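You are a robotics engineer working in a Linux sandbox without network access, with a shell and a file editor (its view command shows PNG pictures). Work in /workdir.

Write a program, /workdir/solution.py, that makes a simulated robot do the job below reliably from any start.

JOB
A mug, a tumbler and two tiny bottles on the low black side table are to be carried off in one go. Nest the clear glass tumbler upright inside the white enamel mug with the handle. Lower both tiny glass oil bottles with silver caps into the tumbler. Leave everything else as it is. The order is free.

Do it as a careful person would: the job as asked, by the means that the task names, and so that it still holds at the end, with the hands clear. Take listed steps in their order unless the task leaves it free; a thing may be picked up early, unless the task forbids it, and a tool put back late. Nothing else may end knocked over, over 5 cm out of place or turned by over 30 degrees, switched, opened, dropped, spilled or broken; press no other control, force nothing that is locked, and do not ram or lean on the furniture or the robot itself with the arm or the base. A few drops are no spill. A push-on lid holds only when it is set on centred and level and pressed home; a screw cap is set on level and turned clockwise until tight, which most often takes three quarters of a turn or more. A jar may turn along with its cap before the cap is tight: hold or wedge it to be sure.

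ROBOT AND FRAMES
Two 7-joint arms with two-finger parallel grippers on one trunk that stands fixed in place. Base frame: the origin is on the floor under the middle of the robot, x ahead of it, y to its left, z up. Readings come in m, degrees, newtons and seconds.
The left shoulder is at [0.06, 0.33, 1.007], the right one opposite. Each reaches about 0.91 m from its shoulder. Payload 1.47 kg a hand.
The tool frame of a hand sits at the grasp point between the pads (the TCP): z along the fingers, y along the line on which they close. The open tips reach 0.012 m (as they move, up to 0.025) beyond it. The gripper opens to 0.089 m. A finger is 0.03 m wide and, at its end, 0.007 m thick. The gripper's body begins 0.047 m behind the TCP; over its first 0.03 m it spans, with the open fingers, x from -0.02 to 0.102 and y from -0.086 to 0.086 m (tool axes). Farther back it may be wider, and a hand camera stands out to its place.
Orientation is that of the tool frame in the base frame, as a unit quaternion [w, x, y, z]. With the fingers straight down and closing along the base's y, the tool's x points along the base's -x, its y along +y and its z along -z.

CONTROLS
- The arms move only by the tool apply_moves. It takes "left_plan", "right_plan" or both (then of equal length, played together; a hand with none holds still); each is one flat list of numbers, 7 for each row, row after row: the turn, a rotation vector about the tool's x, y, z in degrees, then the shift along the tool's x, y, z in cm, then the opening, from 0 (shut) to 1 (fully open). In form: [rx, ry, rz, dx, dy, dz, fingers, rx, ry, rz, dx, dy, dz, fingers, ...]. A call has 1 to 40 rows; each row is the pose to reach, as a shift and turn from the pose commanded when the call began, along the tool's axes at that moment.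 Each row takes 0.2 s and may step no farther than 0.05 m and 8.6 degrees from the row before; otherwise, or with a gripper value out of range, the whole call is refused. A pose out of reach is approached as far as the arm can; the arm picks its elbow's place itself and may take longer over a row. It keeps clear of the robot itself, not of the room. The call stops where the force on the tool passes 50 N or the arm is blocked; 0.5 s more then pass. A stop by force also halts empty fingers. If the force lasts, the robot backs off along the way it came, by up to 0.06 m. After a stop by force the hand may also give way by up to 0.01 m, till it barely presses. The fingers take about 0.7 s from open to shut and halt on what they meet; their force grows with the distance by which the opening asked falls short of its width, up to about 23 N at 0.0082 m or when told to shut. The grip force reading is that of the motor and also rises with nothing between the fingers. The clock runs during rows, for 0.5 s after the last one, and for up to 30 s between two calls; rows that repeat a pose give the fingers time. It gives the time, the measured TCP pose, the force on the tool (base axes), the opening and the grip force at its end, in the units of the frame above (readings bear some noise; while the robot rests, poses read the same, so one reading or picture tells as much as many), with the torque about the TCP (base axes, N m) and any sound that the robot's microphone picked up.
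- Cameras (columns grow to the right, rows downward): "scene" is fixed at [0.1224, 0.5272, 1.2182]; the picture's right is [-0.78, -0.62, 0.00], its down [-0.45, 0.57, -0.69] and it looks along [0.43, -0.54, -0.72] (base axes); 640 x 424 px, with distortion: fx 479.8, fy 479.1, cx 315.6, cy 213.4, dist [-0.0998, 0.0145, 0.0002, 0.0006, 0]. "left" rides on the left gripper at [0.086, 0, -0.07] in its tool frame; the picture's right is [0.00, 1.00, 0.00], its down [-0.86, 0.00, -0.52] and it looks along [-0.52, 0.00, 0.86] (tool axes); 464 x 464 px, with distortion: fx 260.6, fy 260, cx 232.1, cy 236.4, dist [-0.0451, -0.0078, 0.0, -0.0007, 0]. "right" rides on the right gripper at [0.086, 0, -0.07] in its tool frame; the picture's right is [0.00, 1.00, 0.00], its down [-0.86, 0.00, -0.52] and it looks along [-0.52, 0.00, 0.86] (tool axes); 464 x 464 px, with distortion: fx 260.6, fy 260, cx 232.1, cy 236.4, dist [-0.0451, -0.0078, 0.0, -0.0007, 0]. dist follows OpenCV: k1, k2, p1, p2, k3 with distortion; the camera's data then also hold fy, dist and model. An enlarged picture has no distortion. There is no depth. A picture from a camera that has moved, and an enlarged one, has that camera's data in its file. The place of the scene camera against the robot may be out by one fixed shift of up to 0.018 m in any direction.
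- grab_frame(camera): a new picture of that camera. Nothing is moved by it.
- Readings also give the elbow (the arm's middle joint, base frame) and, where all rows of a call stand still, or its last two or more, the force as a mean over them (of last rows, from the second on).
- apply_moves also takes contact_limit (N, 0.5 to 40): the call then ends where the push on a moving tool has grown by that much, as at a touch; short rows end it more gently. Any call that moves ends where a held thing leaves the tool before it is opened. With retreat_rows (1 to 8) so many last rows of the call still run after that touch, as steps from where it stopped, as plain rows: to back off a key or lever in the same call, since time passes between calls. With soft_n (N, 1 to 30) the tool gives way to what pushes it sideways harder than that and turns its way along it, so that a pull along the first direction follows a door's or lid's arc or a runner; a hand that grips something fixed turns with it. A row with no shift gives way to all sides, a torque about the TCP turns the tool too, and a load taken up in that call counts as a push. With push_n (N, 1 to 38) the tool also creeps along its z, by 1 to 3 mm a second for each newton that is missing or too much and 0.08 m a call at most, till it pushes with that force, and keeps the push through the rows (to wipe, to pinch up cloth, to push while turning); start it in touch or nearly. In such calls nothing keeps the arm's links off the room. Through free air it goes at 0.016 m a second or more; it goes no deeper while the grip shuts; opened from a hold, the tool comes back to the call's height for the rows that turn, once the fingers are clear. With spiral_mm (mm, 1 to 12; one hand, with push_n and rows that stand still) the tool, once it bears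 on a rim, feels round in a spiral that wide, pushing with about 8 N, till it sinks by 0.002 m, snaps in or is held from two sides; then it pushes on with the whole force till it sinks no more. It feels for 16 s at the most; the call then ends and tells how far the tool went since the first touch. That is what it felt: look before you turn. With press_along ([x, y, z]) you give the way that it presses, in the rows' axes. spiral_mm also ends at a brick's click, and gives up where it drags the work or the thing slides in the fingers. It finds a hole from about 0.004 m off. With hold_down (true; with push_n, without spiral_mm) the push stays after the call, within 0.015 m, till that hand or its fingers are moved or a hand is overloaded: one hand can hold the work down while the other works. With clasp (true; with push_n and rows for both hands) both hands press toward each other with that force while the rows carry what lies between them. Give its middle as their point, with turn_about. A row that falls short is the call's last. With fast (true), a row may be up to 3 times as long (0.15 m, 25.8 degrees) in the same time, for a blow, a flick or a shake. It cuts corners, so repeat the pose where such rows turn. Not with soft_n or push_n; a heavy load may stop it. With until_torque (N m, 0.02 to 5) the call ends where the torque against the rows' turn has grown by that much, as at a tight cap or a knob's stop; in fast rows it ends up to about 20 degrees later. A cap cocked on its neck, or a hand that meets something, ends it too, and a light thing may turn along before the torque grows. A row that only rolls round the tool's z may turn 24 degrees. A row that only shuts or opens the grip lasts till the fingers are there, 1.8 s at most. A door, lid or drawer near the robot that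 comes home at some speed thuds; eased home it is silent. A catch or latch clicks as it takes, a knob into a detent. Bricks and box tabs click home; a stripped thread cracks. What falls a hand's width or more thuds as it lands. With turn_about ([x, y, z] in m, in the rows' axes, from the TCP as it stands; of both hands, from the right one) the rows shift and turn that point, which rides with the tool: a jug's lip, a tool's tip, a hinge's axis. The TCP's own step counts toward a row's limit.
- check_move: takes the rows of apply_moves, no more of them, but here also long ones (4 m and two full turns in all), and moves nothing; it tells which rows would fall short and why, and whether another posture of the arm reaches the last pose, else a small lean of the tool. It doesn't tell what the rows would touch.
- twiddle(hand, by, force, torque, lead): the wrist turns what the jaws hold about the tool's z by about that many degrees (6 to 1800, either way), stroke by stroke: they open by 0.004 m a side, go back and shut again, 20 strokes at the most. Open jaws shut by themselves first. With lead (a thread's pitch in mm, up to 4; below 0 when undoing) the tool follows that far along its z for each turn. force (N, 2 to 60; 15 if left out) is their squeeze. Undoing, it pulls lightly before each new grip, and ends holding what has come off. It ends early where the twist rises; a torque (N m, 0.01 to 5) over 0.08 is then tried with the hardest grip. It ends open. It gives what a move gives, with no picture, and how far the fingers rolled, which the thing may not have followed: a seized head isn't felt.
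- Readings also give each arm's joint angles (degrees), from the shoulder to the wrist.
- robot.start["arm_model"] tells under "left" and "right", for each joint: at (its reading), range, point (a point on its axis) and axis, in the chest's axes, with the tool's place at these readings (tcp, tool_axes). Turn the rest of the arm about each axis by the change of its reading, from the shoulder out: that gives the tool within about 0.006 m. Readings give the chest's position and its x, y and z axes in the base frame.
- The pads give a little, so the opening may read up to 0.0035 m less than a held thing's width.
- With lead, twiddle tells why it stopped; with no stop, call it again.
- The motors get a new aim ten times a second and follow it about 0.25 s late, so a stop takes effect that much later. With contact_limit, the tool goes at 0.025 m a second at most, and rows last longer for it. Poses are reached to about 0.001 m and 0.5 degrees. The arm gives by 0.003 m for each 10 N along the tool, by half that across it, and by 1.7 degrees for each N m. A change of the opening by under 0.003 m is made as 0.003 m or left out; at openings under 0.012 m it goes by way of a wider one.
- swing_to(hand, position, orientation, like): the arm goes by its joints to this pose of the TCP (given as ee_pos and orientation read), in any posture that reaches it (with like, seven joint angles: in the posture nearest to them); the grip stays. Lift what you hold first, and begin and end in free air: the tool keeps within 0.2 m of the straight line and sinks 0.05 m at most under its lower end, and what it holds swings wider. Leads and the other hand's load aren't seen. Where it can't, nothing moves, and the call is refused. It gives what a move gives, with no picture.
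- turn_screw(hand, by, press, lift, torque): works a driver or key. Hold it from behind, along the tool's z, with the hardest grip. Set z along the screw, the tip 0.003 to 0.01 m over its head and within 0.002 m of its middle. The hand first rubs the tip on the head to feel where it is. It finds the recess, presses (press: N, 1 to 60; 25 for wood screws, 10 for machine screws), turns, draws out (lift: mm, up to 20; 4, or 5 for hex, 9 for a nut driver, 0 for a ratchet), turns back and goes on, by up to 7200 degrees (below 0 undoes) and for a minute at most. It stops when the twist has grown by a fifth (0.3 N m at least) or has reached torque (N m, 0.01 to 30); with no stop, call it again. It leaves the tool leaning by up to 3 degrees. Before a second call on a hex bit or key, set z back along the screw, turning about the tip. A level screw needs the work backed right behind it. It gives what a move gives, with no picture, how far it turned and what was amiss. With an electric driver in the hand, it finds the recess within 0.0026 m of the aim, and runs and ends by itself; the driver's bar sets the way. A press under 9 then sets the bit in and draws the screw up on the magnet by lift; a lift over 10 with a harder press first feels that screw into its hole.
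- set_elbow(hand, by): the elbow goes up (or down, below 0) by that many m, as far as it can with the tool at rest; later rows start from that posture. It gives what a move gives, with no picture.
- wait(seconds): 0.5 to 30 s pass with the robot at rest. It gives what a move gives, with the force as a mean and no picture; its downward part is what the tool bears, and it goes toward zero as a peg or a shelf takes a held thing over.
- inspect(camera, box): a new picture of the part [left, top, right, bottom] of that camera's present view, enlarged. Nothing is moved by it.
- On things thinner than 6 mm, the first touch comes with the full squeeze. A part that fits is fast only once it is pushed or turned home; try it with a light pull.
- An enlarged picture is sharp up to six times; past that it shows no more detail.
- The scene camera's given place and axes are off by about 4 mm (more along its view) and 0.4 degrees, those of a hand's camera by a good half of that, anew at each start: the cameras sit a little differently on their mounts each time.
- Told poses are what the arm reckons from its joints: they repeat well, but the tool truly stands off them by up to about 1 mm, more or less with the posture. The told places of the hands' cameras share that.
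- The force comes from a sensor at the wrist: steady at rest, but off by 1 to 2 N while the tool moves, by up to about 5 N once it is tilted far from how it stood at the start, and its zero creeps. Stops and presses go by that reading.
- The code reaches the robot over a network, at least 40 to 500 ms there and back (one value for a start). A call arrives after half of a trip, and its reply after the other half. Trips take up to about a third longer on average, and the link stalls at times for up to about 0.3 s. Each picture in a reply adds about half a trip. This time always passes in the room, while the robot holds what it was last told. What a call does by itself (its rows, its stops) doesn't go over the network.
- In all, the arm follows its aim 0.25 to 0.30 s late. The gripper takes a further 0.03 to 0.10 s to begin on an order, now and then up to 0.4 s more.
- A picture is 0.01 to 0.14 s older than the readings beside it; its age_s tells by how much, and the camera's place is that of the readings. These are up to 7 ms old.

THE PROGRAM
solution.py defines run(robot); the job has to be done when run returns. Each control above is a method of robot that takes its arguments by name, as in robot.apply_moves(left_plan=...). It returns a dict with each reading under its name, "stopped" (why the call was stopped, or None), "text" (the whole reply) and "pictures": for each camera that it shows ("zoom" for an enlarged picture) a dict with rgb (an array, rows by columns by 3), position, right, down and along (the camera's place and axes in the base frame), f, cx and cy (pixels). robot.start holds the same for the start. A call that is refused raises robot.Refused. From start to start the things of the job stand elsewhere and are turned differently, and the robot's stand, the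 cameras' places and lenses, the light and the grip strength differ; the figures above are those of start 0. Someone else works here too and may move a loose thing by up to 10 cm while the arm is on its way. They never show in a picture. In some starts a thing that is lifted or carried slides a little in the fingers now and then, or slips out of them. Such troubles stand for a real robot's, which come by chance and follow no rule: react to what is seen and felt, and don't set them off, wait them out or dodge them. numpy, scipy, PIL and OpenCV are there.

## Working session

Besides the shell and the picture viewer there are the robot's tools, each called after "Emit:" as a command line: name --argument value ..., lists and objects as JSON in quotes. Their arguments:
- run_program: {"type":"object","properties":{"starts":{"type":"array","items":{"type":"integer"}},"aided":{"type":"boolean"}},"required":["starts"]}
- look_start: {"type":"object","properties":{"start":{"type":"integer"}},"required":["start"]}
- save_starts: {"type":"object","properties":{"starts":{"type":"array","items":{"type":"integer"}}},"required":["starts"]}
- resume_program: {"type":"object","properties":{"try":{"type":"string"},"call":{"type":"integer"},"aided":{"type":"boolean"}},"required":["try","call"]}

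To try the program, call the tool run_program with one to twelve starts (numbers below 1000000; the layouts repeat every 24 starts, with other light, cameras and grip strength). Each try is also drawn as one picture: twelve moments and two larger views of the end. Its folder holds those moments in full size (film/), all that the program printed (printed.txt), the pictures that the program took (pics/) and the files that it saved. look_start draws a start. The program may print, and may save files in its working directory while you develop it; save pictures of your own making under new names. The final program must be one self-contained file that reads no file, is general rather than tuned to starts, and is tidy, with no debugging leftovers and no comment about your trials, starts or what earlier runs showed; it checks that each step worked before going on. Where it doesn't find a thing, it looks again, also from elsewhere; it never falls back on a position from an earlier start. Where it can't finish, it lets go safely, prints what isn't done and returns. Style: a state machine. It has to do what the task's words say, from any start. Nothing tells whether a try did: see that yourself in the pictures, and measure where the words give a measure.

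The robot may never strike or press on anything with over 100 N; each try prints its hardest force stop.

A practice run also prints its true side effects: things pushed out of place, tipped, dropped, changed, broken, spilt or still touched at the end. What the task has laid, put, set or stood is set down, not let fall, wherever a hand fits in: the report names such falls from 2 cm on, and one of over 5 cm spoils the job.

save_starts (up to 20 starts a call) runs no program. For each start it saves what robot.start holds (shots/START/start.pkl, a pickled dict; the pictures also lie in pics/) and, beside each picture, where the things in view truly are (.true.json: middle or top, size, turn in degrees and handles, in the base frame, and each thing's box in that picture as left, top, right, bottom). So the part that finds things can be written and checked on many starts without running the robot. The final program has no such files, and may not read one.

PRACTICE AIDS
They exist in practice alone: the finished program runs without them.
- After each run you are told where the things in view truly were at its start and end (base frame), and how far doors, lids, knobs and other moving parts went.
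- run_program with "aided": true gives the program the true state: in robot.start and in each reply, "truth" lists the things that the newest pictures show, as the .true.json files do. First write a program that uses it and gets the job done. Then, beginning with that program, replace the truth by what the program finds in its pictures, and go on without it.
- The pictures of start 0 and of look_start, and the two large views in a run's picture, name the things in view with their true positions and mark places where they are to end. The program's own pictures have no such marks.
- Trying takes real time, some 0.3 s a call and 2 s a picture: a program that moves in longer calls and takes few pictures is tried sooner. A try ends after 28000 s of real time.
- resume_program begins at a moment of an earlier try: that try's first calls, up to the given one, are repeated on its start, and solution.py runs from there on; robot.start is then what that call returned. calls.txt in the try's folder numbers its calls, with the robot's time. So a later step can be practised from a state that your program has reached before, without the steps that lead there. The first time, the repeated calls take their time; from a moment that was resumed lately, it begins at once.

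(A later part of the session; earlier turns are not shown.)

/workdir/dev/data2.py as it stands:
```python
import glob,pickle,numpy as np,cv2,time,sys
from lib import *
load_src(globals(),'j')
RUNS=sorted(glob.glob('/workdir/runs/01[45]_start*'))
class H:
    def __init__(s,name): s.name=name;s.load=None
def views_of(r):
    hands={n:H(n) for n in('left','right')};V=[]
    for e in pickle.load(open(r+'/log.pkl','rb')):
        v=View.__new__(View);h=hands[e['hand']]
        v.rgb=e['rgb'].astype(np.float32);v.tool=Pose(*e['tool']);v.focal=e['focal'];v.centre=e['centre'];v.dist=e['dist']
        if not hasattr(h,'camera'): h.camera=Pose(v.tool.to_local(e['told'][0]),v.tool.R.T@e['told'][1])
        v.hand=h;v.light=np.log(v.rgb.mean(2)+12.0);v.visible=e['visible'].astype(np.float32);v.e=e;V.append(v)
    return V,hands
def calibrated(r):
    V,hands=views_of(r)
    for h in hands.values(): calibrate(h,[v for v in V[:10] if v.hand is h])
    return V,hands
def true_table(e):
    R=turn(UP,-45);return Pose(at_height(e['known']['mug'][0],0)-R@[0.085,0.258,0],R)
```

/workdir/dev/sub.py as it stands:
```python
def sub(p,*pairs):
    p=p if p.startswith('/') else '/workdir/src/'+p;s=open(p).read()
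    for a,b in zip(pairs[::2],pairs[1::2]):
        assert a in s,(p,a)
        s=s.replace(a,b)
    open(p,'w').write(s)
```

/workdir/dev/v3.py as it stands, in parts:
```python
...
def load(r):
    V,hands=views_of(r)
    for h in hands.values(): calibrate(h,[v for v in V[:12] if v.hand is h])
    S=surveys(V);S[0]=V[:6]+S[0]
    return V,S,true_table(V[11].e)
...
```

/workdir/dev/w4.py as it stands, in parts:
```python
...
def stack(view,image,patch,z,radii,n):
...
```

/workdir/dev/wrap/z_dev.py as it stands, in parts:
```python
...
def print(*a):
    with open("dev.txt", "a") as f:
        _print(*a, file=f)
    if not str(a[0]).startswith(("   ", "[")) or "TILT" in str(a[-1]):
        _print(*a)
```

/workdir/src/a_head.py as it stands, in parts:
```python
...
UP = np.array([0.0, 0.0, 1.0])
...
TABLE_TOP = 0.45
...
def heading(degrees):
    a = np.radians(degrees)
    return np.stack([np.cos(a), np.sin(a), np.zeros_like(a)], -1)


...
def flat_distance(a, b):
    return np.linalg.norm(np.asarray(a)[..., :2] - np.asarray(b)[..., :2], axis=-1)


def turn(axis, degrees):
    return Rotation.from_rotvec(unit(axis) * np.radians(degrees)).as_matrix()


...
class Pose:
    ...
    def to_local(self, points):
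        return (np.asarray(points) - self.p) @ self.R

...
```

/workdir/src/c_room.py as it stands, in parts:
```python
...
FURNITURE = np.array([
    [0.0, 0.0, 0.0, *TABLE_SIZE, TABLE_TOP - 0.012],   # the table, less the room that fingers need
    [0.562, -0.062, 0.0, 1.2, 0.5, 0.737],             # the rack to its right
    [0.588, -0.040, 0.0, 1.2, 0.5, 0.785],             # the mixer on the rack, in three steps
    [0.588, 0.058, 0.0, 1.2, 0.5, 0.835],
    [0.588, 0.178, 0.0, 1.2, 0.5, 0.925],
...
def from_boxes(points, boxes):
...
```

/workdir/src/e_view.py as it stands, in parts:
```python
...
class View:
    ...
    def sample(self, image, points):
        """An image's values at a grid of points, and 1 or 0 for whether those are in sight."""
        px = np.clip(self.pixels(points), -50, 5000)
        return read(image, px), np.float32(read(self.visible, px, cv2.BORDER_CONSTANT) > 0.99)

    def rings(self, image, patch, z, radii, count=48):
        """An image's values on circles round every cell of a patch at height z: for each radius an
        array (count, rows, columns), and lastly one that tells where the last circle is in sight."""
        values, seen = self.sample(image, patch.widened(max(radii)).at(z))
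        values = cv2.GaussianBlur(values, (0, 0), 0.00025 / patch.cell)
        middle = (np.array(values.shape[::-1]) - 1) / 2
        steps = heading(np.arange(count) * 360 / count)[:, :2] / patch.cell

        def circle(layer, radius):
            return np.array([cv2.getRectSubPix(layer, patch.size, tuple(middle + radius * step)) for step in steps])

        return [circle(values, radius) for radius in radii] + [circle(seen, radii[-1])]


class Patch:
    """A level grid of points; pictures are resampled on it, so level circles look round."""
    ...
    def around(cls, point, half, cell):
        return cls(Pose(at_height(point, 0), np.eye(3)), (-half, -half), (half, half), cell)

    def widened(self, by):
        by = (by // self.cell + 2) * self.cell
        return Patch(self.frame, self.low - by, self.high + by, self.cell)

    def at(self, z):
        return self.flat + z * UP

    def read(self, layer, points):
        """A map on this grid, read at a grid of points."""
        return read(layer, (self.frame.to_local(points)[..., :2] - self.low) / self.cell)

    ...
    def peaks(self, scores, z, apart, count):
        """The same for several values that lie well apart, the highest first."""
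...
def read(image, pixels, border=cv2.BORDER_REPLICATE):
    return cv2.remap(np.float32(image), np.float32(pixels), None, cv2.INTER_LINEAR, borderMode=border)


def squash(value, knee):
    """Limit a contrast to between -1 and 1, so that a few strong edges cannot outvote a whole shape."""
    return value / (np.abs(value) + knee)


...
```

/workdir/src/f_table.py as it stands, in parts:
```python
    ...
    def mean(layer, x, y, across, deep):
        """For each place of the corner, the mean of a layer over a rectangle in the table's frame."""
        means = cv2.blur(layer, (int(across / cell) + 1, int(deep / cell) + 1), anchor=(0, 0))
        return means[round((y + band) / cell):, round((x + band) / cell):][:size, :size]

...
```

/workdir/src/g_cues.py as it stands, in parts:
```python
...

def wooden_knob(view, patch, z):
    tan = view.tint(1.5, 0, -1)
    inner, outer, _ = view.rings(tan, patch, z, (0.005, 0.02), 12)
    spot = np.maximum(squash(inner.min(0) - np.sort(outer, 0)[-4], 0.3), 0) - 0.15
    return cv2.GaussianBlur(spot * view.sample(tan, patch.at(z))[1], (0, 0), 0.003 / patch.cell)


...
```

View /workdir/dev/t.png

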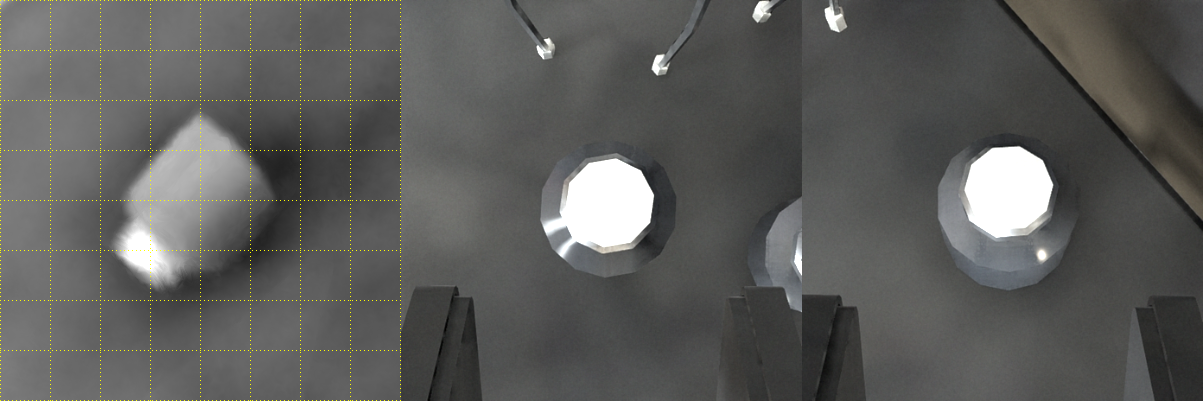

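```bash
cd /workdir/dev; cp -r ../src ../src_018; cat > e.py <<'E'
from sub import sub
sub('e_view.py','''    def rings(self, image, patch, z, radii, count=48):
        """An image's values on circles round every cell of a patch at height z: for each radius an
        array (count, rows, columns), and lastly one that tells where the last circle is in sight."""
        values, seen = self.sample(image, patch.widened(max(radii)).at(z))
        values = cv2.GaussianBlur(values, (0, 0), 0.00025 / patch.cell)
        middle = (np.array(values.shape[::-1]) - 1) / 2
        steps = heading(np.arange(count) * 360 / count)[:, :2] / patch.cell

        def circle(layer, radius):
            return np.array([cv2.getRectSubPix(layer, patch.size, tuple(middle + radius * step)) for step in steps])

        return [circle(values, radius) for radius in radii] + [circle(seen, radii[-1])]
''','''    def around(self, image, patch, z, groups):
        """An image's values at groups of level offsets from every cell of a patch at height z: for each
        group an array (offsets, rows, columns), and lastly one that tells where the last group is in sight."""
        values, seen = self.sample(image, patch.widened(np.linalg.norm(groups, axis=-1).max()).at(z))
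        values = cv2.GaussianBlur(values, (0, 0), 0.00025 / patch.cell)
        middles = (np.array(values.shape[::-1]) - 1) / 2 + (groups @ patch.frame.R)[..., :2] / patch.cell

        def shifted(layer, group):
            return np.array([cv2.getRectSubPix(layer, patch.size, tuple(middle)) for middle in group])

        return [shifted(values, group) for group in middles] + [shifted(seen, middles[-1])]

    def rings(self, image, patch, z, radii, count=48):
        """The same for circles round the cells."""
        return self.around(image, patch, z, np.multiply.outer(radii, heading(np.arange(count) * 360 / count)))
''')
sub('g_cues.py','''def wooden_knob(''','''def lying_outline(view, patch, bottle, yaws, slack):
    """A bottle on its side is a faintly light body with a bright cap at one end: a map for each way
    that the cap may point. Edges count within `slack` of their places."""
    radius, length = bottle.body
    base = -bottle.length / 2
    cap = (base + length + bottle.length / 2) / 2
    edges = [(base + along, side * radius, 0) for along in np.linspace(0.004, length - 0.007, 3) for side in (-1, 1)]
    edges = np.array(edges + [(base, 0, 0)])
    outward = np.array([(0, -1, 0), (0, 1, 0)] * 3 + [(-1, 0, 0)]) * slack
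    beside_cap = [(cap + 0.012, 0, 0), (cap, -0.014, 0), (cap, 0.014, 0), (cap - 0.012, 0, 0)]
    points = np.vstack([edges - outward, edges + outward, beside_cap, [(cap, -0.002, 0), (cap, 0.002, 0)]])
    *values, seen = view.around(view.light, patch, TABLE_TOP + radius,
                                np.stack([points @ turn(UP, yaw).T for yaw in yaws], 1))
    inner, outer, beside, on = np.split(np.array(values), [7, 14, 18])
    body = squash(inner - outer, 0.15).mean(0)
    return seen * np.sqrt(np.maximum(body, 0) * np.maximum(squash(on.mean(0) - beside.max(0), 0.3), 0))


def wooden_knob(''')
E
cat sub.py; PYTHONPATH=. python3 e.py; cat > v7.py <<'E'
from v3 import *
from types import SimpleNamespace as N
B=[N(body=(0.012,0.040),length=0.05),N(body=(0.012,0.022),length=0.028)]
def job(r):
    V,S,T=load(r);out=[]
    patch=Patch(T,(0,0),(0.55,0.33),0.002);yaws=np.arange(0,360,20)
    for k,views in enumerate(S):
        kn=views[-1].e['known'];mug=kn['mug'][0];t=time.time()
        free=(flat_distance(patch.flat,mug)>0.06)&(from_boxes(T.to_local(patch.at(0.45)),FURNITURE[1:])>0.005)
        s=f"{r[-8:]} {k}"
        for b in B:
            m=sum(lying_outline(v,patch,b,yaws,0.003) for v in views[-6:])*free
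            for sc,f in patch.peaks(m.max(0),0.45,0.03,2):
                i=np.unravel_index(flat_distance(patch.flat,f).argmin(),patch.flat.shape[:2])
                s+=f" | {sc:.2f} {T.to_local(f)[:2].round(3)} {yaws[m[:,i[0],i[1]].argmax()]}"
        out.append(s+f" {time.time()-t:.1f}s")
    return out
with Pool(2) as p:
    for o in p.map(job,sorted(glob.glob('/workdir/runs/018_start1[23][0579]'))): print('\n'.join(o))
E
time python3 v7.py
```

```text
def sub(p,*pairs):
    p=p if p.startswith('/') else '/workdir/src/'+p;s=open(p).read()
    for a,b in zip(pairs[::2],pairs[1::2]):
        assert a in s,(p,a)
        s=s.replace(a,b)
    open(p,'w').write(s)
start120 0 | 1.88 [0.138 0.12 ] 280 | 1.84 [0.508 0.138] 280 | 1.76 [0.53  0.136] 200 | 1.75 [0.14  0.134] 180 0.7s
start120 1 | 1.85 [0.138 0.12 ] 280 | 1.62 [0.528 0.148] 220 | 1.77 [0.14  0.134] 180 | 1.70 [0.528 0.118] 60 0.6s
start127 0 | 2.08 [0.506 0.136] 280 | 1.57 [0.526 0.11 ] 60 | 2.01 [0.528 0.116] 60 | 1.69 [0.14  0.136] 180 0.7s
start127 1 | 1.69 [0.506 0.136] 280 | 1.39 [0.524 0.11 ] 60 | 1.65 [0.138 0.136] 180 | 1.60 [0.524 0.118] 60 0.6s
start127 2 | 2.45 [0.508 0.134] 100 | 1.34 [0.498 0.164] 200 | 1.82 [0.526 0.118] 80 | 1.78 [0.484 0.14 ] 0 0.6s
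start129 0 | 2.42 [0.134 0.122] 280 | 2.24 [0.144 0.152] 200 | 2.92 [0.138 0.136] 180 | 2.09 [0.15  0.102] 100 0.6s
start129 1 | 2.28 [0.134 0.122] 280 | 2.02 [0.146 0.152] 200 | 2.18 [0.154 0.102] 100 | 2.13 [0.138 0.136] 180 0.6s
start135 0 | 2.14 [0.136 0.122] 280 | 1.95 [0.488 0.154] 20 | 2.36 [0.138 0.136] 180 | 1.85 [0.154 0.102] 100 0.6s
start135 1 | 1.85 [0.134 0.122] 280 | 1.67 [0.49  0.152] 40 | 2.44 [0.138 0.136] 180 | 1.71 [0.154 0.102] 100 0.6s
start135 2 | 2.51 [0.134 0.122] 280 | 2.01 [0.508 0.136] 100 | 2.49 [0.138 0.136] 180 | 2.02 [0.528 0.118] 60 0.6s
start135 3 | 1.60 [0.53  0.146] 220 | 1.44 [0.476 0.262] 200 | 1.68 [0.138 0.136] 180 | 1.62 [0.528 0.116] 60 0.6s
start135 4 | 2.12 [0.136 0.122] 280 | 1.63 [0.146 0.152] 200 | 2.63 [0.43  0.058] 140 | 2.57 [0.138 0.136] 180 0.6s
start135 5 | 2.04 [0.136 0.122] 280 | 1.53 [0.438 0.058] 140 | 2.74 [0.43  0.058] 140 | 2.68 [0.138 0.136] 180 0.6s
start135 6 | 2.38 [0.136 0.122] 280 | 1.63 [0.532 0.312] 220 | 2.61 [0.428 0.058] 140 | 2.40 [0.138 0.136] 180 0.6s
start135 7 | 1.38 [0.526 0.26 ] 200 | 1.36 [0.476 0.262] 200 | 2.39 [0.428 0.058] 140 | 1.82 [0.48  0.242] 0 0.6s
start135 8 | 2.23 [0.134 0.122] 280 | 1.63 [0.144 0.152] 200 | 2.67 [0.43  0.058] 140 | 2.66 [0.138 0.136] 180 0.6s
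start135 9 | 2.14 [0.134 0.122] 280 | 1.81 [0.144 0.152] 200 | 2.79 [0.138 0.136] 180 | 2.78 [0.43  0.058] 140 0.6s
start137 0 | 2.17 [0.508 0.132] 280 | 1.69 [0.526 0.204] 40 | 2.24 [0.516 0.126] 300 | 1.95 [0.14  0.138] 180 0.5s
real	0m9.407s
user	0m7.894s
sys	0m5.883s
```

```bash
cd /workdir/dev; cat > e.py <<'E'
from sub import sub
sub('g_cues.py','''    beside_cap = [(cap + 0.012, 0, 0), (cap, -0.014, 0), (cap, 0.014, 0), (cap - 0.012, 0, 0)]
''','''    beside_cap = [(cap + 0.011, 0, 0), (cap + 0.002, -0.013, 0), (cap + 0.002, 0.013, 0), (cap - 0.012, 0, 0)]
''','''    body = squash(inner - outer, 0.15).mean(0)
    return seen * np.sqrt(np.maximum(body, 0) * np.maximum(squash(on.mean(0) - beside.max(0), 0.3), 0))
''','''    body = np.sort(squash(inner - outer, 0.15), 0)[:4].mean(0)
    cap = squash(on.mean(0) - np.vstack([beside, outer, [inner.mean(0)]]).max(0), 0.3)
    return seen * np.sqrt(np.maximum(body, 0) * np.maximum(cap, 0))
''')
E
PYTHONPATH=. python3 e.py;time python3 v7.py
```

```text
start120 0 | 0.86 [0.534 0.18 ] 40 | 0.85 [0.172 0.32 ] 320 | 1.10 [0.526 0.116] 40 | 0.80 [0.484 0.144] 0 1.1s
start120 1 | 0.86 [0.532 0.178] 40 | 0.85 [0.512 0.212] 340 | 1.10 [0.53  0.118] 60 | 0.67 [0.484 0.144] 340 1.1s
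start127 0 | 1.25 [0.506 0.134] 280 | 0.81 [0.526 0.11 ] 60 | 1.19 [0.524 0.116] 60 | 1.02 [0.484 0.142] 0 1.1s
start127 1 | 0.89 [0.522 0.262] 220 | 0.82 [0.506 0.134] 100 | 1.08 [0.482 0.142] 340 | 0.98 [0.526 0.118] 60 1.1s
start127 2 | 1.05 [0.508 0.136] 100 | 0.81 [0.49  0.268] 220 | 1.30 [0.484 0.142] 340 | 1.03 [0.526 0.116] 80 1.1s
start129 0 | 0.97 [0.532 0.308] 220 | 0.90 [0.45  0.244] 320 | 1.23 [0.138 0.136] 180 | 0.96 [0.526 0.118] 60 1.1s
start129 1 | 0.93 [0.514 0.214] 340 | 0.62 [0.53  0.284] 240 | 0.86 [0.136 0.136] 180 | 0.74 [0.478 0.146] 280 1.1s
start135 0 | 0.68 [0.528 0.146] 220 | 0.62 [0.534 0.268] 60 | 1.17 [0.136 0.136] 180 | 1.01 [0.49  0.144] 320 1.2s
start135 1 | 0.65 [0.53  0.282] 240 | 0.62 [0.536 0.178] 60 | 1.08 [0.136 0.136] 180 | 0.99 [0.528 0.118] 60 1.1s
start135 2 | 1.14 [0.532 0.314] 220 | 0.91 [0.508 0.136] 100 | 1.31 [0.528 0.12 ] 60 | 1.28 [0.484 0.144] 340 1.1s
start135 3 | 1.07 [0.53  0.146] 220 | 0.85 [0.016 0.268] 100 | 0.97 [0.5   0.252] 140 | 0.92 [0.484 0.138] 320 1.0s
start135 4 | 0.64 [0.53  0.282] 240 | 0.59 [0.514 0.252] 140 | 2.42 [0.43  0.058] 140 | 1.23 [0.136 0.136] 180 1.0s
start135 5 | 0.61 [0.53  0.272] 220 | 0.60 [0.514 0.212] 340 | 2.49 [0.43  0.058] 140 | 1.35 [0.136 0.136] 180 1.1s
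start135 6 | 1.13 [0.53  0.312] 220 | 0.93 [0.518 0.276] 280 | 2.46 [0.428 0.058] 140 | 1.09 [0.136 0.136] 180 1.1s
start135 7 | 0.69 [0.526 0.244] 220 | 0.66 [0.474 0.16 ] 0 | 2.15 [0.428 0.058] 120 | 0.97 [0.136 0.136] 180 1.1s
start135 8 | 0.67 [0.514 0.214] 340 | 0.61 [0.532 0.284] 240 | 2.41 [0.43  0.058] 140 | 1.37 [0.136 0.136] 180 1.1s
start135 9 | 0.70 [0.53  0.268] 220 | 0.65 [0.512 0.214] 340 | 2.48 [0.43  0.058] 140 | 1.58 [0.136 0.136] 180 1.1s
start137 0 | 1.26 [0.508 0.13 ] 280 | 0.84 [0.53  0.242] 220 | 1.26 [0.516 0.126] 300 | 1.04 [0.138 0.138] 180 1.1s
real	0m15.504s
user	0m16.581s
sys	0m5.846s
```

```bash
cd /workdir/dev; cat > e.py <<'E'
import re
p='/workdir/src/g_cues.py';s=open(p).read()
a=s.index('def lying_outline');b=s.index('def wooden_knob')
s=s[:a]+'''def lying_outline(view, patch, bottle, yaws, slack):
    """A bottle on its side is a faintly light body with a bright cap at one end and nothing else that is
    bright beside it. One map for each way that the cap may point; edges count within `slack` of their places."""
    (radius, length), base = bottle.body, -bottle.length / 2
    cap = length / 2
    outward = np.array([(0, -1, 0), (0, 1, 0)] * 3 + [(-1, 0, 0)])
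    edges = radius * outward + np.outer(base + np.repeat(np.linspace(0.004, length - 0.007, 3), 2).tolist() + [0], [1, 0, 0])
    beside = [(cap + 0.011, 0, 0), (cap + 0.002, -0.013, 0), (cap + 0.002, 0.013, 0), (cap - 0.012, 0, 0)]
    points = np.vstack([edges - slack * outward, edges + slack * outward, edges + 0.009 * outward, beside,
                        [(cap, -0.002, 0), (cap, 0.002, 0)]])
    *values, seen = view.around(view.light, patch, TABLE_TOP + radius,
                                np.stack([points @ turn(UP, yaw).T for yaw in yaws], 1))
    inner, outer, beside, on = np.split(np.array(values), [7, 14, 25])
    body = np.sort(squash(inner - outer, 0.15), 0)[:4].mean(0)
    cap = squash(on.mean(0) - np.vstack([beside, outer, [inner.mean(0)]]).max(0), 0.3)
    return seen * np.sqrt(np.maximum(body, 0) * np.maximum(cap, 0))


'''+s[b:]
s=s.replace('''    edges = radius * outward + np.outer(base + np.repeat(np.linspace(0.004, length - 0.007, 3), 2).tolist() + [0], [1, 0, 0])
''','''    edges = np.array([(base + along, side * radius, 0) for along in np.linspace(0.004, length - 0.007, 3)
                      for side in (-1, 1)] + [(base, 0, 0)])
''')
open(p,'w').write(s)
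E
PYTHONPATH=. python3 e.py;time python3 v7.py
```

```text
start120 0 | 0.86 [0.534 0.18 ] 40 | 0.80 [0.172 0.32 ] 320 | 1.10 [0.526 0.116] 40 | 0.80 [0.484 0.144] 0 1.4s
start120 1 | 0.81 [0.53 0.15] 220 | 0.75 [0.526 0.112] 60 | 1.10 [0.53  0.118] 60 | 0.67 [0.484 0.144] 340 1.3s
start127 0 | 1.25 [0.506 0.134] 280 | 0.81 [0.526 0.11 ] 60 | 1.19 [0.524 0.116] 60 | 1.02 [0.484 0.142] 0 1.4s
start127 1 | 0.82 [0.506 0.134] 100 | 0.78 [0.522 0.262] 220 | 1.08 [0.482 0.142] 340 | 0.98 [0.526 0.118] 60 1.3s
start127 2 | 1.02 [0.508 0.136] 100 | 0.80 [0.49  0.268] 220 | 1.30 [0.484 0.142] 340 | 1.03 [0.526 0.116] 80 1.4s
start129 0 | 0.92 [0.532 0.308] 220 | 0.77 [0.53 0.18] 40 | 1.22 [0.138 0.136] 180 | 0.96 [0.526 0.118] 60 1.3s
start129 1 | 0.62 [0.53  0.284] 240 | 0.60 [0.198 0.28 ] 320 | 0.86 [0.136 0.136] 180 | 0.67 [0.452 0.19 ] 60 1.4s
start135 0 | 0.68 [0.528 0.146] 220 | 0.59 [0.534 0.268] 60 | 1.17 [0.136 0.136] 180 | 1.01 [0.49  0.144] 320 1.4s
start135 1 | 0.65 [0.53  0.282] 240 | 0.61 [0.536 0.178] 60 | 0.99 [0.528 0.118] 60 | 0.94 [0.136 0.136] 180 1.3s
start135 2 | 0.91 [0.508 0.136] 100 | 0.85 [0.53  0.312] 220 | 1.31 [0.528 0.12 ] 60 | 1.28 [0.484 0.144] 340 1.2s
start135 3 | 1.07 [0.53  0.146] 220 | 0.85 [0.016 0.268] 100 | 0.97 [0.5   0.252] 140 | 0.92 [0.484 0.138] 320 1.2s
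start135 4 | 0.64 [0.53  0.282] 240 | 0.59 [0.514 0.252] 140 | 2.42 [0.43  0.058] 140 | 1.21 [0.136 0.136] 180 1.2s
start135 5 | 0.60 [0.53  0.282] 240 | 0.57 [0.016 0.242] 120 | 2.49 [0.43  0.058] 140 | 1.23 [0.136 0.136] 180 1.2s
start135 6 | 1.04 [0.53  0.312] 220 | 0.90 [0.526 0.282] 240 | 2.46 [0.428 0.058] 140 | 1.09 [0.136 0.136] 180 1.2s
start135 7 | 0.66 [0.526 0.244] 220 | 0.61 [0.07 0.33] 280 | 2.15 [0.428 0.058] 120 | 0.86 [0.136 0.136] 180 1.2s
start135 8 | 0.61 [0.532 0.284] 240 | 0.60 [0.514 0.252] 140 | 2.41 [0.43  0.058] 140 | 1.28 [0.136 0.136] 180 1.2s
start135 9 | 0.68 [0.514 0.252] 140 | 0.57 [0.014 0.244] 100 | 2.48 [0.43  0.058] 140 | 1.39 [0.136 0.136] 180 1.2s
start137 0 | 1.26 [0.508 0.13 ] 280 | 0.68 [0.528 0.106] 40 | 1.19 [0.516 0.126] 300 | 1.04 [0.138 0.138] 180 1.3s
real	0m17.933s
user	0m18.576s
sys	0m7.342s
```

```bash
cd /workdir/dev; cat > v8.py <<'E'
from v3 import *
V,S,T=load('/workdir/runs/018_start135')
P=Patch(T,(0.08,0.07),(0.20,0.19),0.0005);tiles=[]
for v in S[9]+S[5]:
    im=np.dstack([v.sample(v.rgb[...,c],P.at(0.462))[0] for c in range(3)])
    t=np.clip(im*1.3,0,255).astype(np.uint8).copy();cv2.circle(t,(112,132),2,(255,0,0),-1);tiles.append(t[::-1])
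cv2.imwrite('t.png',np.vstack([np.hstack(tiles[:6]),np.hstack(tiles[6:])])[...,::-1])
E
python3 v8.py
```

```text
(no output)
```

View /workdir/dev/t.png

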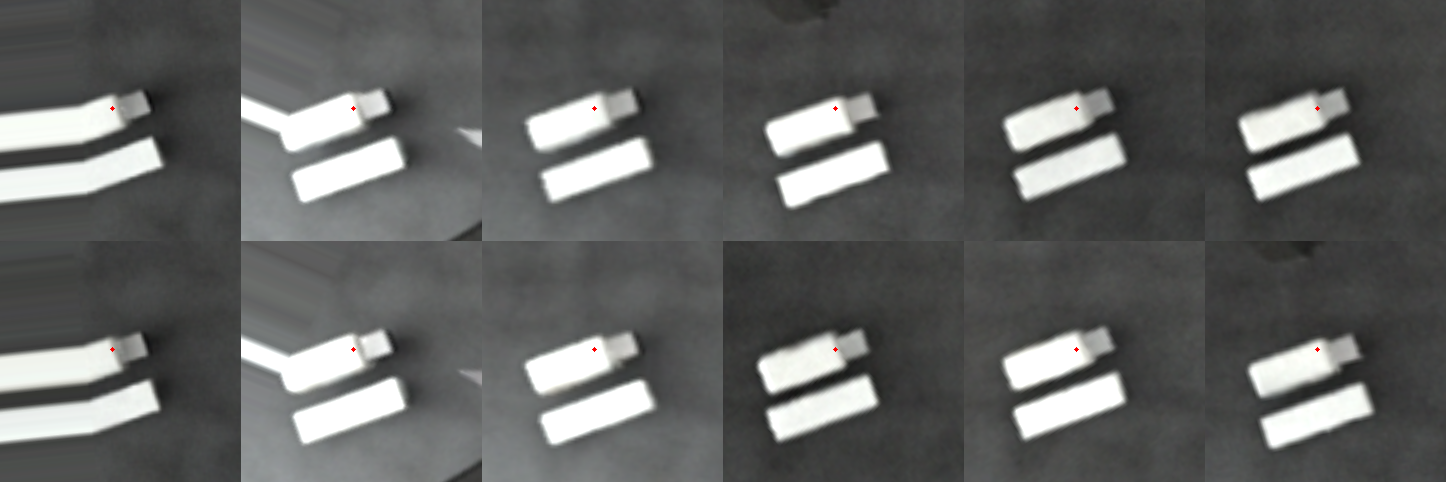

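```bash
cd /workdir/dev; cat > e.py <<'E'
p='/workdir/src/g_cues.py';s=open(p).read()
a=s.index('def lying_outline');b=s.index('def wooden_knob')
s=s[:a]+'''def lying_outline(view, patch, bottle, yaws, slack):
    """A bottle on its side is a faintly light body with a small bright cap at one end.
    One map for each way that the cap may point; edges count within `slack` of their places."""
    (radius, length), base = bottle.body, -bottle.length / 2
    edges = np.array([(base + along, side * radius, 0) for along in np.linspace(0.004, length - 0.007, 3)
                      for side in (-1, 1)] + [(base, 0, 0)])
    outward = slack * np.array([(0, -1, 0), (0, 1, 0)] * 3 + [(-1, 0, 0)])
    round_cap = np.vstack([0.002 * heading([90, -90]), 0.0125 * heading(np.arange(0, 360, 22.5))]) + [length / 2, 0, 0]
    points = np.vstack([edges - outward, edges + outward, round_cap])
    *values, seen = view.around(view.light, patch, TABLE_TOP + radius,
                                np.stack([points @ turn(UP, yaw).T for yaw in yaws], 1))
    inner, outer, on, beside = np.split(np.array(values), [7, 14, 16])
    body = np.sort(squash(inner - outer, 0.15), 0)[:4].mean(0)
    cap = squash(on.mean(0) - np.maximum(np.sort(beside, 0)[-2], inner.mean(0)), 0.3)
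    return seen * np.sqrt(np.maximum(body, 0) * np.maximum(cap, 0))


'''+s[b:]
open(p,'w').write(s)
E
PYTHONPATH=. python3 e.py;time python3 v7.py
```

```text
start120 0 | 0.85 [0.172 0.32 ] 320 | 0.83 [0.534 0.18 ] 40 | 0.91 [0.532 0.134] 180 | 0.74 [0.53 0.21] 260 1.9s
start120 1 | 0.79 [0.512 0.212] 340 | 0.70 [0.53 0.15] 220 | 1.07 [0.528 0.118] 60 | 0.78 [0.528 0.17 ] 80 1.8s
start127 0 | 1.20 [0.506 0.134] 280 | 0.81 [0.526 0.11 ] 60 | 1.08 [0.524 0.116] 60 | 1.00 [0.484 0.142] 0 1.9s
start127 1 | 0.91 [0.522 0.262] 220 | 0.75 [0.526 0.144] 220 | 0.98 [0.482 0.144] 340 | 0.87 [0.524 0.118] 60 1.8s
start127 2 | 1.04 [0.502 0.136] 280 | 0.74 [0.17 0.32] 320 | 1.44 [0.48  0.142] 320 | 1.04 [0.524 0.122] 60 1.8s
start129 0 | 0.73 [0.45  0.244] 320 | 0.72 [0.508 0.136] 280 | 0.93 [0.518 0.128] 320 | 0.83 [0.5   0.166] 100 1.8s
start129 1 | 0.92 [0.514 0.214] 340 | 0.58 [0.272 0.224] 40 | 0.71 [0.458 0.18 ] 320 | 0.69 [0.524 0.124] 120 1.8s
start135 0 | 0.65 [0.528 0.146] 220 | 0.58 [0.15  0.048] 60 | 0.90 [0.518 0.128] 300 | 0.83 [0.486 0.144] 320 1.8s
start135 1 | 0.63 [0.536 0.178] 60 | 0.59 [0.514 0.212] 340 | 0.99 [0.528 0.116] 60 | 0.67 [0.492 0.148] 340 1.9s
start135 2 | 0.80 [0.452 0.242] 320 | 0.78 [0.53  0.312] 220 | 1.39 [0.482 0.142] 340 | 1.16 [0.528 0.118] 60 1.7s
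start135 3 | 0.71 [0.53  0.146] 220 | 0.67 [0.488 0.252] 180 | 0.96 [0.5   0.252] 140 | 0.71 [0.264 0.328] 320 1.7s
start135 4 | 0.59 [0.532 0.284] 240 | 0.56 [0.444 0.236] 260 | 2.29 [0.43  0.058] 140 | 0.68 [0.462 0.188] 80 1.7s
start135 5 | 0.73 [0.516 0.214] 340 | 0.57 [0.48  0.154] 0 | 2.21 [0.428 0.058] 140 | 0.76 [0.52  0.216] 340 1.8s
start135 6 | 0.74 [0.528 0.282] 240 | 0.73 [0.2   0.324] 140 | 2.39 [0.428 0.058] 140 | 0.78 [0.462 0.188] 80 1.7s
start135 7 | 0.79 [0.526 0.246] 220 | 0.71 [0.508 0.168] 120 | 2.12 [0.428 0.058] 140 | 0.70 [0.446 0.19 ] 0 1.8s
start135 8 | 0.73 [0.514 0.214] 340 | 0.62 [0.532 0.284] 240 | 2.28 [0.43  0.058] 140 | 0.83 [0.52  0.216] 340 1.7s
start135 9 | 0.60 [0.514 0.214] 340 | 0.59 [0.53  0.272] 40 | 2.36 [0.43  0.058] 140 | 0.76 [0.52  0.216] 340 1.7s
start137 0 | 1.20 [0.508 0.132] 280 | 0.67 [0.51  0.254] 140 | 0.99 [0.516 0.128] 120 | 0.85 [0.48  0.138] 280 1.8s
real	0m24.351s
user	0m25.920s
sys	0m8.683s
```

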